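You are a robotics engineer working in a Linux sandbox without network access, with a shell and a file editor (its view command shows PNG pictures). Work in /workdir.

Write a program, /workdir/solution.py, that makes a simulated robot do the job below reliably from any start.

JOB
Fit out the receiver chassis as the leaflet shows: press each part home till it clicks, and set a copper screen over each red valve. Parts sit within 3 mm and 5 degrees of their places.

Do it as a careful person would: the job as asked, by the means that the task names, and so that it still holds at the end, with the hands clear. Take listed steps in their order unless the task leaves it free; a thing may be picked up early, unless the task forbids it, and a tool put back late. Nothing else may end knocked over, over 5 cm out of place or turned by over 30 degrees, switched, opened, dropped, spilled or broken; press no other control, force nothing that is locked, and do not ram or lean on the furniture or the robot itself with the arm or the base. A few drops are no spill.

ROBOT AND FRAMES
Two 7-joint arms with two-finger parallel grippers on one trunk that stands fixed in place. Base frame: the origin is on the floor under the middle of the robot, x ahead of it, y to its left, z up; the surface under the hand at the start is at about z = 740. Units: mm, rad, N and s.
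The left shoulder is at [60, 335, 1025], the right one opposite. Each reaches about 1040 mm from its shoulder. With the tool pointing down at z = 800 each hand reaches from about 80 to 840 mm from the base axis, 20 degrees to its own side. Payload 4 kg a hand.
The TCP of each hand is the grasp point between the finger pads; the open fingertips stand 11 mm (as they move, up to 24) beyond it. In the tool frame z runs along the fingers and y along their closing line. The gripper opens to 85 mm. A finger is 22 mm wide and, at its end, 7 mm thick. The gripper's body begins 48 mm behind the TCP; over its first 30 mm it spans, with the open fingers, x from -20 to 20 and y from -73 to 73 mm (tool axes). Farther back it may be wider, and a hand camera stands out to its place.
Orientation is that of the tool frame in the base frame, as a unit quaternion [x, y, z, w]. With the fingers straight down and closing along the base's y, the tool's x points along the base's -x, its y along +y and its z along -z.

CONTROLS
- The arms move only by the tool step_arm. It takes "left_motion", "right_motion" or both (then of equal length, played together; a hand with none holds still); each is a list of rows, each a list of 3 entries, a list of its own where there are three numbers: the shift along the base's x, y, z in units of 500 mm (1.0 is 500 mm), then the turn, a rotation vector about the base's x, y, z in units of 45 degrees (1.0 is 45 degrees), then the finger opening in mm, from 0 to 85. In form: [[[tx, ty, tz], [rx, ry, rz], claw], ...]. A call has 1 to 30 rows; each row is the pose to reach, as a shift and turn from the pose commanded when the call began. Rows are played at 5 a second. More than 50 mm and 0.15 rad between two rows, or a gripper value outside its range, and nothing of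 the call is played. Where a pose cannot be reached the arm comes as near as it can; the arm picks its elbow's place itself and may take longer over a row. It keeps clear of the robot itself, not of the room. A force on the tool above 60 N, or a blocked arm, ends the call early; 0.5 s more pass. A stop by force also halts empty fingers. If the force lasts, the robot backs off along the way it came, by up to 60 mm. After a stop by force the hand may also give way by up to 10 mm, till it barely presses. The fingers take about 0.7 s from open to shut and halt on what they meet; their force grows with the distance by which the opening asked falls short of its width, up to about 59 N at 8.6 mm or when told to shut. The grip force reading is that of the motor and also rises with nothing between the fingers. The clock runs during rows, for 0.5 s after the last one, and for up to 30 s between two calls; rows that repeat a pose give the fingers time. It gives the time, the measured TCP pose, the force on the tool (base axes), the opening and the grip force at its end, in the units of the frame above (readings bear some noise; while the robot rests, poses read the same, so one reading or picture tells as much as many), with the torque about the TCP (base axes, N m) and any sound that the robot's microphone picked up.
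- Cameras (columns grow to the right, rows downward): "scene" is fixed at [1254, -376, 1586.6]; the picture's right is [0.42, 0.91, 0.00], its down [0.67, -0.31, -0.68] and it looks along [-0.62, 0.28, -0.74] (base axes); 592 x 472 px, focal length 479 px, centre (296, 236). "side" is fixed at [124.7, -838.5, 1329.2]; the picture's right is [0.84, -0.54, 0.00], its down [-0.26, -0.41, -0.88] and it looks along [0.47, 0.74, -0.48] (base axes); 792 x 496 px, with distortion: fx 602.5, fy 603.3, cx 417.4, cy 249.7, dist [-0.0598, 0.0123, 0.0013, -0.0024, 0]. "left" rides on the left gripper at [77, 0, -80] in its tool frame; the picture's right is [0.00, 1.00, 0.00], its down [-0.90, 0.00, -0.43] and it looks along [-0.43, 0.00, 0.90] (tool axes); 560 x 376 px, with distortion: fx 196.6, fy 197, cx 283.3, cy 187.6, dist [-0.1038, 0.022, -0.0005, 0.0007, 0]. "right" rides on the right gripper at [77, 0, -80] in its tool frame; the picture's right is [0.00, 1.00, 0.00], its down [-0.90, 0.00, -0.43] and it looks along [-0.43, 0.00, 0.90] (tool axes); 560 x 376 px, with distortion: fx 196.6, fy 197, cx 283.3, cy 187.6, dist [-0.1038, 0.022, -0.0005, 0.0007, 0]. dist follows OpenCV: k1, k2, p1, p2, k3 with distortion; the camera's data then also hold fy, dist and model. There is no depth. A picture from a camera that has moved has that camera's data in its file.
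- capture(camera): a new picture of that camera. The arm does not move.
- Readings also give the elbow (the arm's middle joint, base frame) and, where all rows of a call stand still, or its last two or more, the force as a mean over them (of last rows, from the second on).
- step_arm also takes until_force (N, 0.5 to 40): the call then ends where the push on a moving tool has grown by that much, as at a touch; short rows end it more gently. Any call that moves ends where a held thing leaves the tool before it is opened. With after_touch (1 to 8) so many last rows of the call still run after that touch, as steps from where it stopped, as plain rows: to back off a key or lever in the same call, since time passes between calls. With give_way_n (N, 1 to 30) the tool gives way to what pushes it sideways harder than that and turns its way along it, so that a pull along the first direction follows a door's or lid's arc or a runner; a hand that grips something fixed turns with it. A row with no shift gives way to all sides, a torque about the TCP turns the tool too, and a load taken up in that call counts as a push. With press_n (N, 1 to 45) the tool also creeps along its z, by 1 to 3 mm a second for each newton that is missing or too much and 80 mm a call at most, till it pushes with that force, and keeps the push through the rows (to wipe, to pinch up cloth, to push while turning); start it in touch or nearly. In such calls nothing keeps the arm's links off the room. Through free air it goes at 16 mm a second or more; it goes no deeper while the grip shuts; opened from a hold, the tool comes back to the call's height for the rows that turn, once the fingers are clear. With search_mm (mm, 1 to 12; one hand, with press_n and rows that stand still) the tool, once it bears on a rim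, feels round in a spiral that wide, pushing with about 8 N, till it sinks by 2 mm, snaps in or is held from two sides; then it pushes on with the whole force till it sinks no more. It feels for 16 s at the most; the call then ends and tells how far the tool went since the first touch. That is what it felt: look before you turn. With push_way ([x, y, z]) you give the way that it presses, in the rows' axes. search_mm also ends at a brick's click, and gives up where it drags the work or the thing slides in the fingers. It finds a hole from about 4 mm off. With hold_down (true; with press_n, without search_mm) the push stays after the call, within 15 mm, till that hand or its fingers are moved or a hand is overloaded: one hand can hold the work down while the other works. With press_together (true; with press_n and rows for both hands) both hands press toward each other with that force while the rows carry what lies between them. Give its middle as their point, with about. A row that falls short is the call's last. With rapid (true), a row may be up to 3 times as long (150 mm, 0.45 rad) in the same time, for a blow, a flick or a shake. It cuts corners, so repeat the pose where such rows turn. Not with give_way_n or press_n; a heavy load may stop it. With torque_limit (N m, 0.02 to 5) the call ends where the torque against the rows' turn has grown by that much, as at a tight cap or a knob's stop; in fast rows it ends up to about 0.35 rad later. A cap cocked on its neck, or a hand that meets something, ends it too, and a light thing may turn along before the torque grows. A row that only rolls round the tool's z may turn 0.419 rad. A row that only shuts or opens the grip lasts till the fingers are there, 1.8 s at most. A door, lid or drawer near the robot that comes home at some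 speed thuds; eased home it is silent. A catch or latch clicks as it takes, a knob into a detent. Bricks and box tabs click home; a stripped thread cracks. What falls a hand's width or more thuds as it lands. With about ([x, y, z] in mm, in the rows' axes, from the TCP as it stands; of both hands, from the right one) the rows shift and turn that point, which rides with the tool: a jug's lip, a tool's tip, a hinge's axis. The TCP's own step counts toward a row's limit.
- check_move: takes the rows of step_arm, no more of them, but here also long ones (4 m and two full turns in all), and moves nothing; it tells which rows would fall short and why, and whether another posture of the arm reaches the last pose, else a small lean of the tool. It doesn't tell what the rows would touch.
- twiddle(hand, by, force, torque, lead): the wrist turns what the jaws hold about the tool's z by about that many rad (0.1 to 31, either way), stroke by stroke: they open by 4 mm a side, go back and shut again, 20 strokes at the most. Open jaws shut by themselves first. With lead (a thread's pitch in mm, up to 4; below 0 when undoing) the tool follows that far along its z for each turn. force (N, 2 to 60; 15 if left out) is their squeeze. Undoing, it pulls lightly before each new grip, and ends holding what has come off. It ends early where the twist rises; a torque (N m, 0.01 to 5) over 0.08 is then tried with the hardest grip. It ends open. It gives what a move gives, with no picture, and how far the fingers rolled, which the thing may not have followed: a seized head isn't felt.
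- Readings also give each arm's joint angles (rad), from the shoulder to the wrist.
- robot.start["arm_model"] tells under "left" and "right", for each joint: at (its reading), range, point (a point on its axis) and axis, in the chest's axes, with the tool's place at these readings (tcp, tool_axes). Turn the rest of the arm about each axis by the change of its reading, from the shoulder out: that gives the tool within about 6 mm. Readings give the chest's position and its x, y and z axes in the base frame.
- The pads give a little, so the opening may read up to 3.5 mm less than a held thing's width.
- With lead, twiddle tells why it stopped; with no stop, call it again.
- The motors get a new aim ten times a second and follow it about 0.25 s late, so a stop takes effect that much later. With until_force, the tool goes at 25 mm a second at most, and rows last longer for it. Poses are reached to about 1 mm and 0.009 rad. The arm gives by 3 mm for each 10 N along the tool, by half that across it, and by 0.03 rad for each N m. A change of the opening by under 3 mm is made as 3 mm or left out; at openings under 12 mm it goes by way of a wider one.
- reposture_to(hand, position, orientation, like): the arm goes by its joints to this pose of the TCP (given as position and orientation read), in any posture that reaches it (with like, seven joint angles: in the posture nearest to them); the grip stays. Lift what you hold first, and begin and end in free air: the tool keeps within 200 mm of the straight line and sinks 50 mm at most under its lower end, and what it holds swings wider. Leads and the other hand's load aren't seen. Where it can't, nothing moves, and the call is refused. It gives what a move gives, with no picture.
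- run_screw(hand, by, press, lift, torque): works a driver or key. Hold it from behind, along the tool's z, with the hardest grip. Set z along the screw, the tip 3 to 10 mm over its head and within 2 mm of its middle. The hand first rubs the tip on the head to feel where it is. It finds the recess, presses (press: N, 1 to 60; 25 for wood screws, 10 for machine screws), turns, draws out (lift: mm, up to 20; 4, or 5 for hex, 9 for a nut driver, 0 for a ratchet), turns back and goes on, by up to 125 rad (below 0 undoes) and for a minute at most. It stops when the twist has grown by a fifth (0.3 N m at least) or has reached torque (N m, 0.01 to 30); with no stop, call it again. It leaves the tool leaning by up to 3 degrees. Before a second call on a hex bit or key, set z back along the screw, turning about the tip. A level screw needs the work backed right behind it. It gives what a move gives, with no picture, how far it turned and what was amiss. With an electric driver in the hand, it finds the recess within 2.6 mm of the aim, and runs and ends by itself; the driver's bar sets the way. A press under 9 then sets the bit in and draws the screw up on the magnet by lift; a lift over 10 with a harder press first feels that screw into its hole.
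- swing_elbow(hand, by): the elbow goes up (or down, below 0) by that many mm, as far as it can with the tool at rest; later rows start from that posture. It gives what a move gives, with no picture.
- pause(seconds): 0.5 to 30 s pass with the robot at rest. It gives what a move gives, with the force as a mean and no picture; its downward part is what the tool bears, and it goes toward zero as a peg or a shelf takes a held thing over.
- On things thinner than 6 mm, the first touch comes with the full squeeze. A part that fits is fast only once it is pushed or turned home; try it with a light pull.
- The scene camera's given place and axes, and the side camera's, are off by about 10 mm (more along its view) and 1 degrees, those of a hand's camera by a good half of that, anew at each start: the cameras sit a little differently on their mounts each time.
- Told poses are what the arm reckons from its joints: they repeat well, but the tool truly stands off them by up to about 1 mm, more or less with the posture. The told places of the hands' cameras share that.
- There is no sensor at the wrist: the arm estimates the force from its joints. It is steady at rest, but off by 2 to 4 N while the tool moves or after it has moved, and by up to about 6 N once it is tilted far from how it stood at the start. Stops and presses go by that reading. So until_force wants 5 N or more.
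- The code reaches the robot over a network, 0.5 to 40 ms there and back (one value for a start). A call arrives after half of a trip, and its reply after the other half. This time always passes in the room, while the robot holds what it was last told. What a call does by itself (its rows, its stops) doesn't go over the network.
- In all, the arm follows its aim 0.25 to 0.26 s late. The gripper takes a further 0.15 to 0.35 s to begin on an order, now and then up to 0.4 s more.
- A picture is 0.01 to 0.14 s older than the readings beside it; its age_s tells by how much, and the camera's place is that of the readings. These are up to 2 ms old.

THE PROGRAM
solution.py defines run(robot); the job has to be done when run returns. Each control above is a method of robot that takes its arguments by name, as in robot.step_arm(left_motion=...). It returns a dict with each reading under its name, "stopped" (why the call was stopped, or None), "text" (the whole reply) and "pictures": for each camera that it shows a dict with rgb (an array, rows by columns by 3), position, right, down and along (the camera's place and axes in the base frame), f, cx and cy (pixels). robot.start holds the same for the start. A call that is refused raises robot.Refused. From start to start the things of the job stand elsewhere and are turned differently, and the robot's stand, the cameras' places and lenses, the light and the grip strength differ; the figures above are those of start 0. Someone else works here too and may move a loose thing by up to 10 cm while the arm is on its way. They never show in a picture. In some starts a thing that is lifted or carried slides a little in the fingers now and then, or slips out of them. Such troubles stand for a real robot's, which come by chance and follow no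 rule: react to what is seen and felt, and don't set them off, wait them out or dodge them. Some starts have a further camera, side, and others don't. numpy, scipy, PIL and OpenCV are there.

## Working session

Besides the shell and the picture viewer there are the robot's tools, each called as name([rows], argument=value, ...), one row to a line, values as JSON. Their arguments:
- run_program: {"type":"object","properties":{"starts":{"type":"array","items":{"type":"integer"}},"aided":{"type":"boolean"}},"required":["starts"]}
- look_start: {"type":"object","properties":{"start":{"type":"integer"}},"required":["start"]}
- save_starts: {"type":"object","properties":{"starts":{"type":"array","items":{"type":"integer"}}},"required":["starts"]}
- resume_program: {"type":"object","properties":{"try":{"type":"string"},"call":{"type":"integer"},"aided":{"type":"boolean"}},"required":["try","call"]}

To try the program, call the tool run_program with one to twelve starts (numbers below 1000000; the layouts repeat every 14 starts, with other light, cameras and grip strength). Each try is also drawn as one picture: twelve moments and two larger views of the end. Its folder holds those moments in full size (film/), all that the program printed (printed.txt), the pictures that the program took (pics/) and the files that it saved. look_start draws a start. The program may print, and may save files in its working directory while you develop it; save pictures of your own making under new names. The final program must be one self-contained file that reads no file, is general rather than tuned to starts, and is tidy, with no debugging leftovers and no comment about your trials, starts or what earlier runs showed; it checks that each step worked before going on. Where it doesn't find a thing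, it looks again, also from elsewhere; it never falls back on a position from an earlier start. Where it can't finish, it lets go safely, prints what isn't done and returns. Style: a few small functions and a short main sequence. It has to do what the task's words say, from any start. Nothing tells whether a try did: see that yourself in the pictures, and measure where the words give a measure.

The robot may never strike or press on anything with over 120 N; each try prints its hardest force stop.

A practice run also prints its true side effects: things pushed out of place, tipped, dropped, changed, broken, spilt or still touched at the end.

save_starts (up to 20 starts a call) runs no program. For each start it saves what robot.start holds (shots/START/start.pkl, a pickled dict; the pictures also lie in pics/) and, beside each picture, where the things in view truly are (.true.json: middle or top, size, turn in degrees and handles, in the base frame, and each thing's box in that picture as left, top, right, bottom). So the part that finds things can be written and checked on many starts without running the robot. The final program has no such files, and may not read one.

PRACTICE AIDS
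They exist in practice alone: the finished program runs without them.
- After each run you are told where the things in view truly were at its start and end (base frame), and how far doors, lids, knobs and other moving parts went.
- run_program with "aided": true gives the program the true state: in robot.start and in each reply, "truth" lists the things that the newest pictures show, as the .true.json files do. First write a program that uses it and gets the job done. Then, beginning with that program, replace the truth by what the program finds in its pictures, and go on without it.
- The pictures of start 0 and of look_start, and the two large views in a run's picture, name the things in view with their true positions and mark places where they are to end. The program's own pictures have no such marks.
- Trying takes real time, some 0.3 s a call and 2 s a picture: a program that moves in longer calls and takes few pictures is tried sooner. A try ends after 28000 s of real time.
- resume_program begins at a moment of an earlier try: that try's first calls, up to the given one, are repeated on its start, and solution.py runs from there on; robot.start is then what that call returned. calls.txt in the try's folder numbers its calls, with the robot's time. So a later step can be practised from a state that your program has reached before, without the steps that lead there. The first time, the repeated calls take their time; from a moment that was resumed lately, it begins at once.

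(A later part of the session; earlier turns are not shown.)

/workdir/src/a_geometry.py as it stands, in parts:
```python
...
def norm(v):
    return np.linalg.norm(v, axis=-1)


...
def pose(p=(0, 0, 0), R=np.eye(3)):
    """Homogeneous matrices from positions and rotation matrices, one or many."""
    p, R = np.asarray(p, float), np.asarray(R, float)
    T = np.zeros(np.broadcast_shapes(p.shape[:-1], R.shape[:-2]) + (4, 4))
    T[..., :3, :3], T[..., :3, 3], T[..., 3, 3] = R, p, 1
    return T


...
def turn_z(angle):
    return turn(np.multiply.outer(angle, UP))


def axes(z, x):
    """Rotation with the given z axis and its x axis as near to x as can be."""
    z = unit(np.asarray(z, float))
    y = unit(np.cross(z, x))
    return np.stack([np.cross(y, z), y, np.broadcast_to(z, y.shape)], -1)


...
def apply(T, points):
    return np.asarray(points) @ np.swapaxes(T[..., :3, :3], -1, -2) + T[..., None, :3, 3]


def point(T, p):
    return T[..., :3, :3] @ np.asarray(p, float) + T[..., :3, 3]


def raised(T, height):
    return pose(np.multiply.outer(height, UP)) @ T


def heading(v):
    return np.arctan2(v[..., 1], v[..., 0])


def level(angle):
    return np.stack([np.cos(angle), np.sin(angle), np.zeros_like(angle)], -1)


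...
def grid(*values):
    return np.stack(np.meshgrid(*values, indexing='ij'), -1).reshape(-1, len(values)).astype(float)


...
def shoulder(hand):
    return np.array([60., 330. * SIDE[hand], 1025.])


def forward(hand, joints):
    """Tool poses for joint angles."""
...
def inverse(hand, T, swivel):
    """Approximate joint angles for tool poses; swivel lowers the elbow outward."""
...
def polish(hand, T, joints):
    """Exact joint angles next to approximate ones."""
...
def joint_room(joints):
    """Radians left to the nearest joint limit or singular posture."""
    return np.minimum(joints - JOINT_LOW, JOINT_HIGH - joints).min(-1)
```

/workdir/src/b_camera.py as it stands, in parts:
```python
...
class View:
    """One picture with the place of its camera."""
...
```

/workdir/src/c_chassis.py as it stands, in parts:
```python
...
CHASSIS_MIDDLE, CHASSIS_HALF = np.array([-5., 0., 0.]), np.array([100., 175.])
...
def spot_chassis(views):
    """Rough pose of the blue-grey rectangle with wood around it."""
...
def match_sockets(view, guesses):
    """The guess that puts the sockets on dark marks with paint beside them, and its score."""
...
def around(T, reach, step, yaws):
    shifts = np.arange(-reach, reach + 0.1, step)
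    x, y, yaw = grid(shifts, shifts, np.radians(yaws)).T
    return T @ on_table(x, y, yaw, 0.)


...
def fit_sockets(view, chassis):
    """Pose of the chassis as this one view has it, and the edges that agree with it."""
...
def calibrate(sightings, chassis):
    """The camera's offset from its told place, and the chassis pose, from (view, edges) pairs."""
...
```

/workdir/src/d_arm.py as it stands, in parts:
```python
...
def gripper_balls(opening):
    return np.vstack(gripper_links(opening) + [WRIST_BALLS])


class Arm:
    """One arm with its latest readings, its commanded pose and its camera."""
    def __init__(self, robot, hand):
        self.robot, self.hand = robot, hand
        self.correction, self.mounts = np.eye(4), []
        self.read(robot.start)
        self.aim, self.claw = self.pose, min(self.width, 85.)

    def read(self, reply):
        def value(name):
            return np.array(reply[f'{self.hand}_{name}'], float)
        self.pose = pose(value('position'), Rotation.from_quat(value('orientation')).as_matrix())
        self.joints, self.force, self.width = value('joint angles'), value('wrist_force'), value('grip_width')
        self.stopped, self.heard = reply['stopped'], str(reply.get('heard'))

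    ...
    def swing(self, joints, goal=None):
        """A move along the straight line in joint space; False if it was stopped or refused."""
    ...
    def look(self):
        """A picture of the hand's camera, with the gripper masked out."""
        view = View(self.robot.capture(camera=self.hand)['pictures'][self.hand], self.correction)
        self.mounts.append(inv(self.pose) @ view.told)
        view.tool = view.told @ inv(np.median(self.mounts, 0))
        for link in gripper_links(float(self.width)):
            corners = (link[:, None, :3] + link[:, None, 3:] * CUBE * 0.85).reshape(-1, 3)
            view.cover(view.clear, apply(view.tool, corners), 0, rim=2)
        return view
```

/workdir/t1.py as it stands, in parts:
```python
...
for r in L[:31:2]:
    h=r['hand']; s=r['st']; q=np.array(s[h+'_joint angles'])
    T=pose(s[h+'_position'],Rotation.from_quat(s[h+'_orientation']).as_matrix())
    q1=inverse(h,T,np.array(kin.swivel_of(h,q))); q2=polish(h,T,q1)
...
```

View /workdir/tmp/a.png

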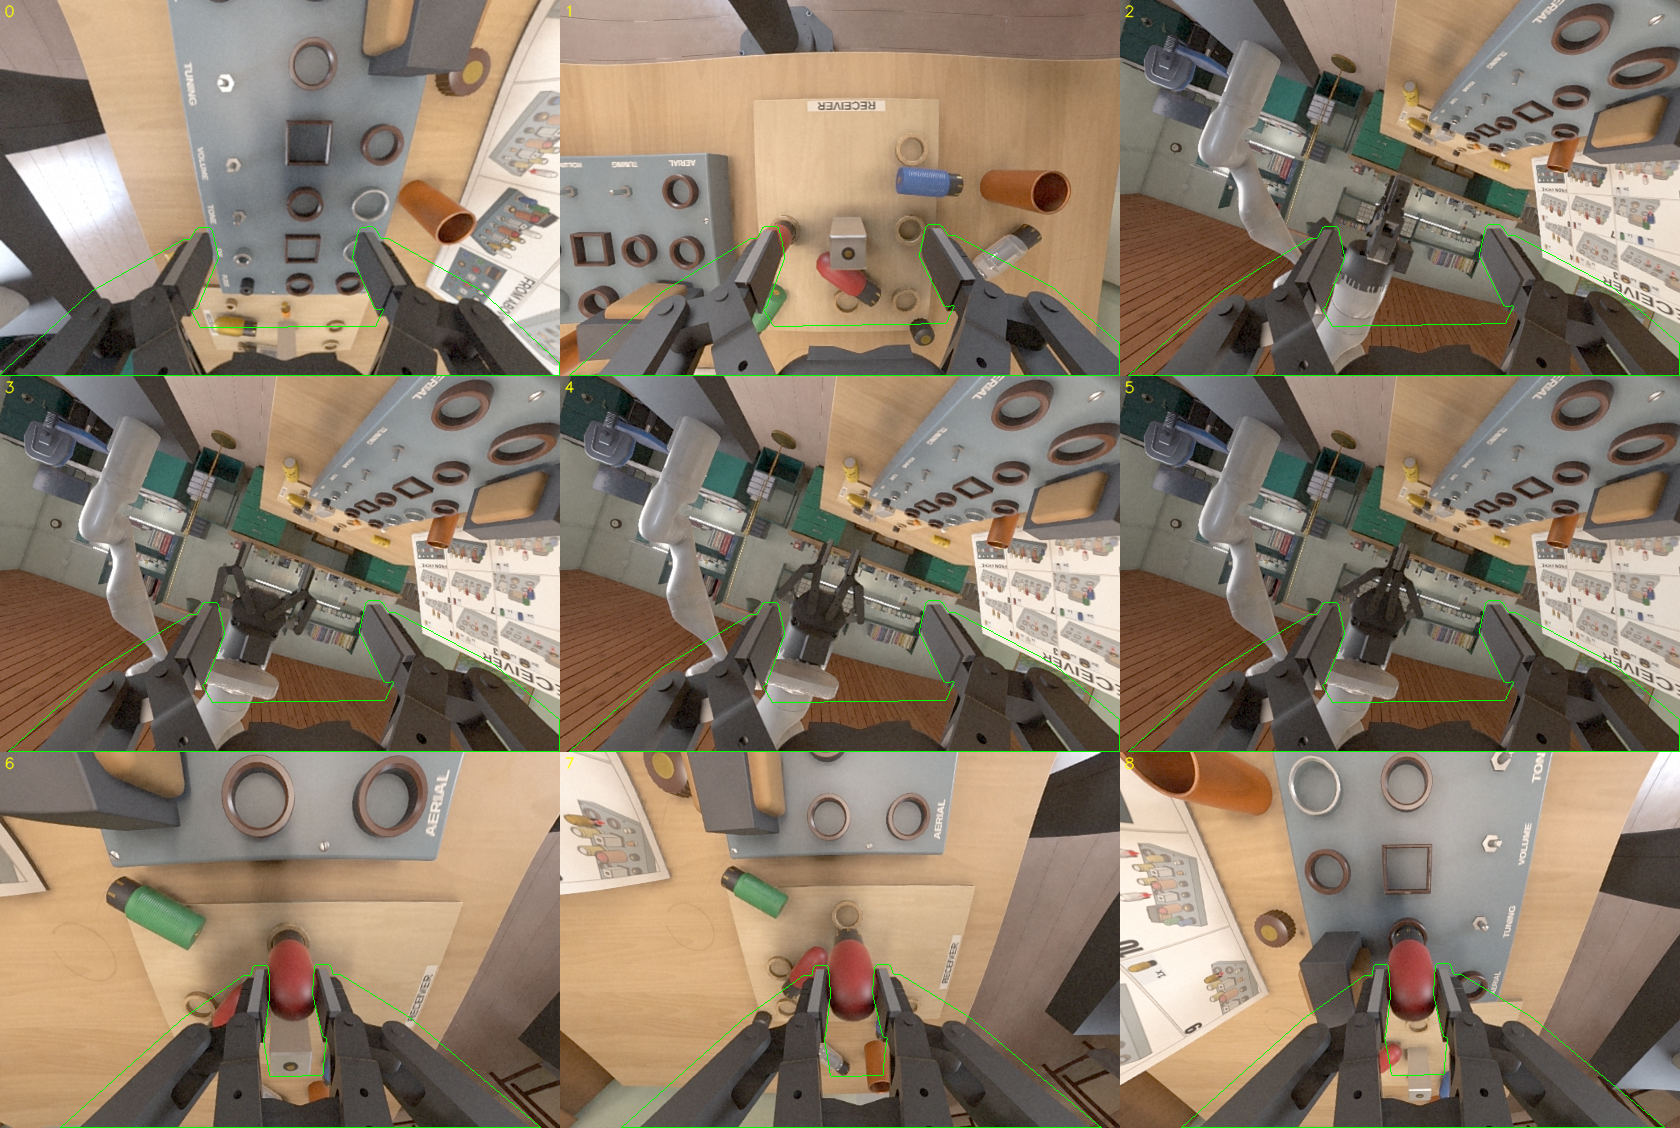

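```bash
cd /workdir; cat > src/e_motion.py <<'E'
from d_arm import *

# ------------------------------------------------------ obstacles and travel
# An obstacle is an upright prism: x, y, yaw, half length, half width, corner radius, top, slope of the top.

SWIVELS = np.array([-0.3, 0.1, 0.5, 0.9, 1.3])
LONGEST_REACH = 726.


def prism(T, x, y, top, half=(0, 0), radius=0., slope=0.):
    """An obstacle given in the level frame T."""
    at = point(T, [x, y, top])
    return [at[0], at[1], heading(T[:3, 0]), *half, radius, at[2], slope]


def distances(points, prisms):
    """Signed distance from each point to each prism."""
    x, y, yaw, half_x, half_y, radius, top, slope = np.asarray(prisms, np.float32).T
    px, py, pz = np.moveaxis(np.asarray(points, np.float32)[..., None, :], -1, 0)
    u, v = (px - x) * np.cos(yaw) + (py - y) * np.sin(yaw), (py - y) * np.cos(yaw) - (px - x) * np.sin(yaw)
    a, b = np.abs(u) - half_x, np.abs(v) - half_y
    beside = np.sqrt(np.maximum(a, 0) ** 2 + np.maximum(b, 0) ** 2) + np.minimum(np.maximum(a, b), 0) - radius
    above = (pz - top - slope * np.clip(u, -half_x, half_x)) / np.sqrt(1 + slope ** 2)
    return np.sqrt(np.maximum(beside, 0) ** 2 + np.maximum(above, 0) ** 2) + np.minimum(np.maximum(beside, above), 0)


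def clearance(T, balls, prisms, enough=40.):
    """Least gap between the balls, carried by each of the poses T, and the prisms."""
    centres = apply(T.reshape(-1, 4, 4), balls[:, :3])
    gaps = np.full(len(centres), enough)
    for obstacle in np.asarray(prisms):
        extent = np.hypot(obstacle[3], obstacle[4]) + obstacle[5] + enough + balls[:, 3]
        near = ((centres[..., 2] < obstacle[6] + abs(obstacle[7]) * obstacle[3] + enough + balls[:, 3])
                & (np.abs(centres[..., 0] - obstacle[0]) < extent) & (np.abs(centres[..., 1] - obstacle[1]) < extent))
        rows, columns = np.nonzero(near)
        np.minimum.at(gaps, rows, distances(centres[rows, columns], [obstacle])[:, 0] - balls[columns, 3])
    return gaps.reshape(T.shape[:-2])


def postures(hand, T, lift=0.):
    """Joint angles for each pose and swivel that serve up to lift mm higher, and their cost (inf: none)."""
    T = T[..., None, :, :]
    low, high = inverse(hand, T, SWIVELS), inverse(hand, raised(T, lift), SWIVELS)
    reach = np.maximum(*[norm(point(P, [0, 0, -HAND]) - shoulder(hand)) for P in (T, raised(T, lift))])
    room = np.minimum(joint_room(low), joint_room(high))
    cost = (np.maximum(0.45 - room, 0) * 6 + np.maximum(reach - 705, 0) * 0.05 + np.abs(SWIVELS - 0.5) * 0.4)
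    return high, np.where((room > 0.17) & (reach < LONGEST_REACH) & (np.abs(high - low).max(-1) < 0.9), cost, np.inf)


def route_is_free(hand, route, balls, prisms):
    path = np.vstack([np.linspace(a, b, 30) for a, b in zip(route, route[1:])])
    gaps = clearance(forward(hand, path), balls, prisms)
    return joint_room(path[1:]).min() > min(0, joint_room(path[0])) and gaps.min() > min(14, gaps[0] - 2, gaps[-1] - 2)


def travel(arm, goal, joints, balls, prisms):
    """Takes the hand to a pose in free air by the lowest route that is clear; False if it did not get there."""
    start, end = arm.joints, polish(arm.hand, goal, joints)
    routes = [[start, end]]
    for lift in (0.08, 0.16, 0.28, 0.45):
        for fold in (0., 0.5):
            up = np.array([0, -lift - fold / 2, 0, fold, 0, 0, 0])
            routes += [[start, (start + end) / 2 + up, end], [start, start + up, end + up, end]]
    for route in routes:
        if route_is_free(arm.hand, route, balls, prisms):
            return all(arm.swing(via) for via in route[1:-1]) and arm.swing(end, goal)
    return False


def go_look(arm, spot, distance, prisms, yaw=None):
    """A picture of a spot from as steeply above as the arm can get; None if it cannot get near."""
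    outward = heading(spot - shoulder(arm.hand))
    roll, lean, side = grid(np.radians([-50, -25, 0, 25, 50]) if yaw is None else [yaw], np.radians(np.arange(0, 50, 8)),
                            np.radians([0, -60, 60])).T
    along = level(outward + side) * np.sin(lean)[:, None] - UP * np.cos(lean)[:, None]
    cameras = pose(spot - distance * along, axes(along, level(outward + roll - np.pi / 2)))
    tools = cameras @ inv(arm.mount)
    balls = gripper_balls(arm.claw)
    joints, cost = postures(arm.hand, tools)
    cost = cost + 0.5 * np.abs(joints - arm.joints).max(-1) + 4 * lean[:, None]
    cost[clearance(tools, balls, prisms) < 15] = np.inf
    for k, s in zip(*np.unravel_index(np.argsort(cost, None)[:3], cost.shape)):
        if cost[k, s] < np.inf and travel(arm, tools[k], joints[k, s], balls, prisms):
            return arm.look()
    return None


def rest_pose(hand):
    return pose([300, 480 * SIDE[hand], 1040], axes([0.35, 0.2 * SIDE[hand], -1], [1, 0, 0]))


def park(arm, prisms):
    goal = rest_pose(arm.hand)
    if norm(arm.pose[:3, 3] - goal[:3, 3]) < 20:
        return True
    tools = goal @ pose(R=turn_z(np.radians([0, 60, -60, 110, -110])))
    joints, cost = postures(arm.hand, tools)
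    k, s = np.unravel_index((cost + np.abs(joints - arm.joints).max(-1)).argmin(), cost.shape)
    return travel(arm, tools[k], joints[k, s], gripper_balls(arm.claw), prisms)
E
python - <<'E'
import re
s=open('/workdir/src/d_arm.py').read()
s=s.replace("""        self.correction, self.mounts = np.eye(4), []
        self.read(robot.start)
        self.aim, self.claw = self.pose, min(self.width, 85.)
""","""        self.correction, self.mounts = np.eye(4), []
        self.read(robot.start)
        self.aim, self.claw = self.pose, min(float(self.width), 85.)
        self.mount = inv(self.pose) @ View(robot.start['pictures'][hand]).told
""")
s=s.replace("""        view.tool = view.told @ inv(np.median(self.mounts, 0))
""","""        self.mount = np.median(self.mounts, 0)
        view.tool = view.told @ inv(self.mount)
""")
open('/workdir/src/d_arm.py','w').write(s)
E
cat > src/x_collect.py <<'E'
from e_motion import *
import pickle,time
np.set_printoptions(suppress=True,precision=2,linewidth=200)
BASE=np.eye(4)
def uncharted(chassis):
    return [prism(BASE,600,0,845,(2000,2000)), prism(chassis,290,0,150,(150,280),slope=1.2)]
def find_chassis(arm,rough):
    view=go_look(arm,rough[:3,3],230,uncharted(rough))
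    if view is None: return None
    rough=spot_chassis([view])
    flips=[rough,rough@pose(2*CHASSIS_MIDDLE,HALF_TURN)]
    found=[match_sockets(view,around(T,42,3,np.arange(-9,10,1.5))) for T in flips]
    print('chassis',rough[:3,3],[(g[:3,3],s) for g,s in found])
    return max(found,key=lambda f:f[1])[0],view
class Rec:
    def __init__(s,robot): s.r=robot; s.start=robot.start; s.Refused=robot.Refused; s.log=[]; s.last=dict(robot.start)
    def __getattr__(s,n):
        def f(**k):
            try: r=getattr(s.r,n)(**k)
            except s.Refused as e: print('REFUSED',n,e); raise
            if n=='capture': s.log.append(dict(hand=k['camera'],pic=r['pictures'][k['camera']],truth=r.get('truth'),st={a:b for a,b in s.last.items() if a not in('truth','pictures')},tag=s.tag))
            else: s.last=r
            if r['stopped']: print('STOP',r['stopped'])
            return r
        return f
def run(robot):
    robot=Rec(robot); robot.tag='cal'
    arms=[Arm(robot,h) for h in SIDE]
    chassis=spot_chassis([View(p) for p in robot.start['pictures'].values()])
    arms.sort(key=lambda a:norm(shoulder(a.hand)-chassis[:3,3]))
    park(arms[1],uncharted(chassis))
    cal={}
    for arm in arms:
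        if norm(shoulder(arm.hand)-chassis[:3,3])>900: continue
        robot.tag='cal'
        views=[]
        if arm is arms[0]:
            chassis,v=find_chassis(arm,chassis); views=[v]
        s=SIDE[arm.hand]
        for y,yaw,d in((-70,60,190),(0,-5,160),(90,-75,190)):
            v=go_look(arm,point(chassis,[-20,y*s,0]),d,uncharted(chassis),np.radians(yaw)*s)
            if v is not None: views.append(v)
        S=[]
        for v in views:
            G,sc=match_sockets(v,around(chassis,20,2,[-2,-1,0,1,2])); F,e=fit_sockets(v,G); S.append((v,e)); print('  ',round(sc,1),len(e[0]),end='')
        arm.correction,chassis,res=calibrate(S,chassis)
        cal[arm.hand]=(arm.correction,chassis)
        print('\n',arm.hand,arm.correction[:3,3],Rotation.from_matrix(arm.correction[:3,:3]).as_rotvec()*100,chassis[:3,3],np.degrees(heading(chassis[:3,0])).round(2),round(res,2),robot.last['time_s'])
        robot.tag='survey'
        both=all(norm(shoulder(a.hand)-chassis[:3,3])<900 for a in arms)
        for side in ([s] if both else [-s,s]):
            for x,y in((90,250),(60,490),(-150,470),(-170,230)):
                v=go_look(arm,point(chassis,[x,y*side,-30]),250,uncharted(chassis))
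                if v is None: print('no view',x,y*side)
        park(arm,uncharted(chassis))
    print('time',robot.last['time_s'])
    pickle.dump(dict(log=robot.log,cal=cal),open('log.pkl','wb'))
E
cat > solution.py <<'E'
import sys; sys.path.insert(0,'/workdir/src')
from x_collect import run
E
cat > fake.py <<'E'
import sys; sys.path.insert(0,'/workdir/src')
from x_collect import *
class Fake:
    class Refused(Exception): pass
    def __init__(s,k): s.start=pickle.load(open(f'/workdir/shots/{k}/start.pkl','rb')); s.st=dict(s.start)
    def reposture_to(s,hand,position,orientation,like):
        dq=np.abs(np.array(like)-s.st[hand+'_joint angles']).max()
        s.st=dict(s.st); s.st.update({hand+'_position':position,hand+'_orientation':orientation,hand+'_joint angles':like,'time_s':s.st['time_s']+dq/.337+.5})
        print(hand,np.round(position),np.array(like),round(s.st['time_s'])); return s.st
    def capture(s,camera): return dict(s.start)
for k in (3,12):
    r=Fake(k); chassis=spot_chassis([View(p) for p in r.start['pictures'].values()])
    for h in SIDE:
        arm=Arm(r,h); arm.look=lambda:1; s=SIDE[h]
        for y,yaw,d in((-70,60,190),(0,-5,160),(90,-75,190)): print(go_look(arm,point(chassis,[-20,y*s,0]),d,uncharted(chassis),np.radians(yaw)*s))
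        for side in ([s] if k!=12 else [-s,s]):
          for x,y in((90,250),(60,490),(-150,470),(-170,230)): print(go_look(arm,point(chassis,[x,y*side,-30]),250,uncharted(chassis)))
        print(park(arm,uncharted(chassis)))
        if k==12: break
E
python fake.py
```

```text
None
None
None
left [742. 271. 899.] [-0.35  0.95 -0.61  1.08  0.14  0.96  0.95] 5
1
left [703. 503. 899.] [-0.73  0.92 -0.63  1.17  0.14  0.92  0.95] 7
1
left [492. 482. 899.] [-1.23  0.62 -0.9   1.93  0.15  0.57  0.95] 9
1
left [486. 253. 899.] [-0.94  0.85 -1.35  2.    0.76  0.71  0.39] 12
1
left [ 300.  480. 1040.] [-1.9   0.81 -2.35  2.19  0.89  1.43 -0.61] 15
True
None
None
None
right [ 742. -287.  898.] [-0.37  0.95 -0.61  1.08  0.14  0.97  0.96] 20
1
right [ 703. -519.  898.] [-0.74  0.93 -0.63  1.14  0.14  0.93  0.96] 22
1
right [ 492. -497.  898.] [-1.25  0.63 -0.89  1.91  0.15  0.58  0.96] 25
1
right [ 485. -269.  898.] [-0.98  0.85 -1.35  2.01  0.76  0.71  0.39] 27
1
right [ 300. -480. 1040.] [-1.9   0.81 -2.35  2.19  0.89  1.43 -0.61] 30
True
None
None
None
left [623. 440. 899.] [-0.72  0.68 -0.82  1.77  1.    0.61 -0.83] 4
1
left [772. 259. 899.] [-0.21  0.89 -0.64  1.22  0.74  0.78 -0.47] 6
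1
left [611. 133. 899.] [-0.17  0.69 -0.81  1.73  0.98  0.62 -0.8 ] 8
1
left [434. 253. 899.] [-0.23  0.54 -1.06  2.14  1.13  1.07 -2.26] 13
1
left [318. 767. 899.] [-1.32  0.68 -0.82  1.77  1.1   1.09 -1.98] 17
1
left [138. 923. 899.] [-1.63  0.8  -0.7   1.45  1.05  1.13 -1.77] 18
1
left [  9. 768. 899.] [-2.05  0.6  -0.94  1.98  1.12  1.07 -2.13] 20
1
None
left [221. 657. 962.] [-2.15  0.61 -1.63  2.08  0.92  1.11 -1.74] 23
left [ 300.  480. 1040.] [-2.24  0.61 -2.32  2.19  0.73  1.15 -1.35] 25
True
```

```bash
cd /workdir; sed -i 's/((-70,60,190),(0,-5,160),(90,-75,190))/((-70,55,200),(0,-5,195),(90,-75,200))/; s/600,0,845/600,0,842/' src/x_collect.py fake.py; python fake.py | head -8
```

```text
left [618. -90. 879.] [ 0.6   1.03 -0.58  0.96  0.98  1.25 -1.59] 13
1
left [644. -43. 922.] [ 0.34  0.84 -0.64  1.25  0.92  0.93 -1.07] 15
left [622.  12. 874.] [ 0.09  0.81 -0.7   1.54  0.85  0.6  -0.54] 17
1
left [658.  88. 904.] [-0.02  0.82 -0.65  1.3   0.45  0.87  0.46] 20
left [656. 117. 879.] [-0.12  0.99 -0.6   1.06  0.05  1.14  1.45] 24
1
```

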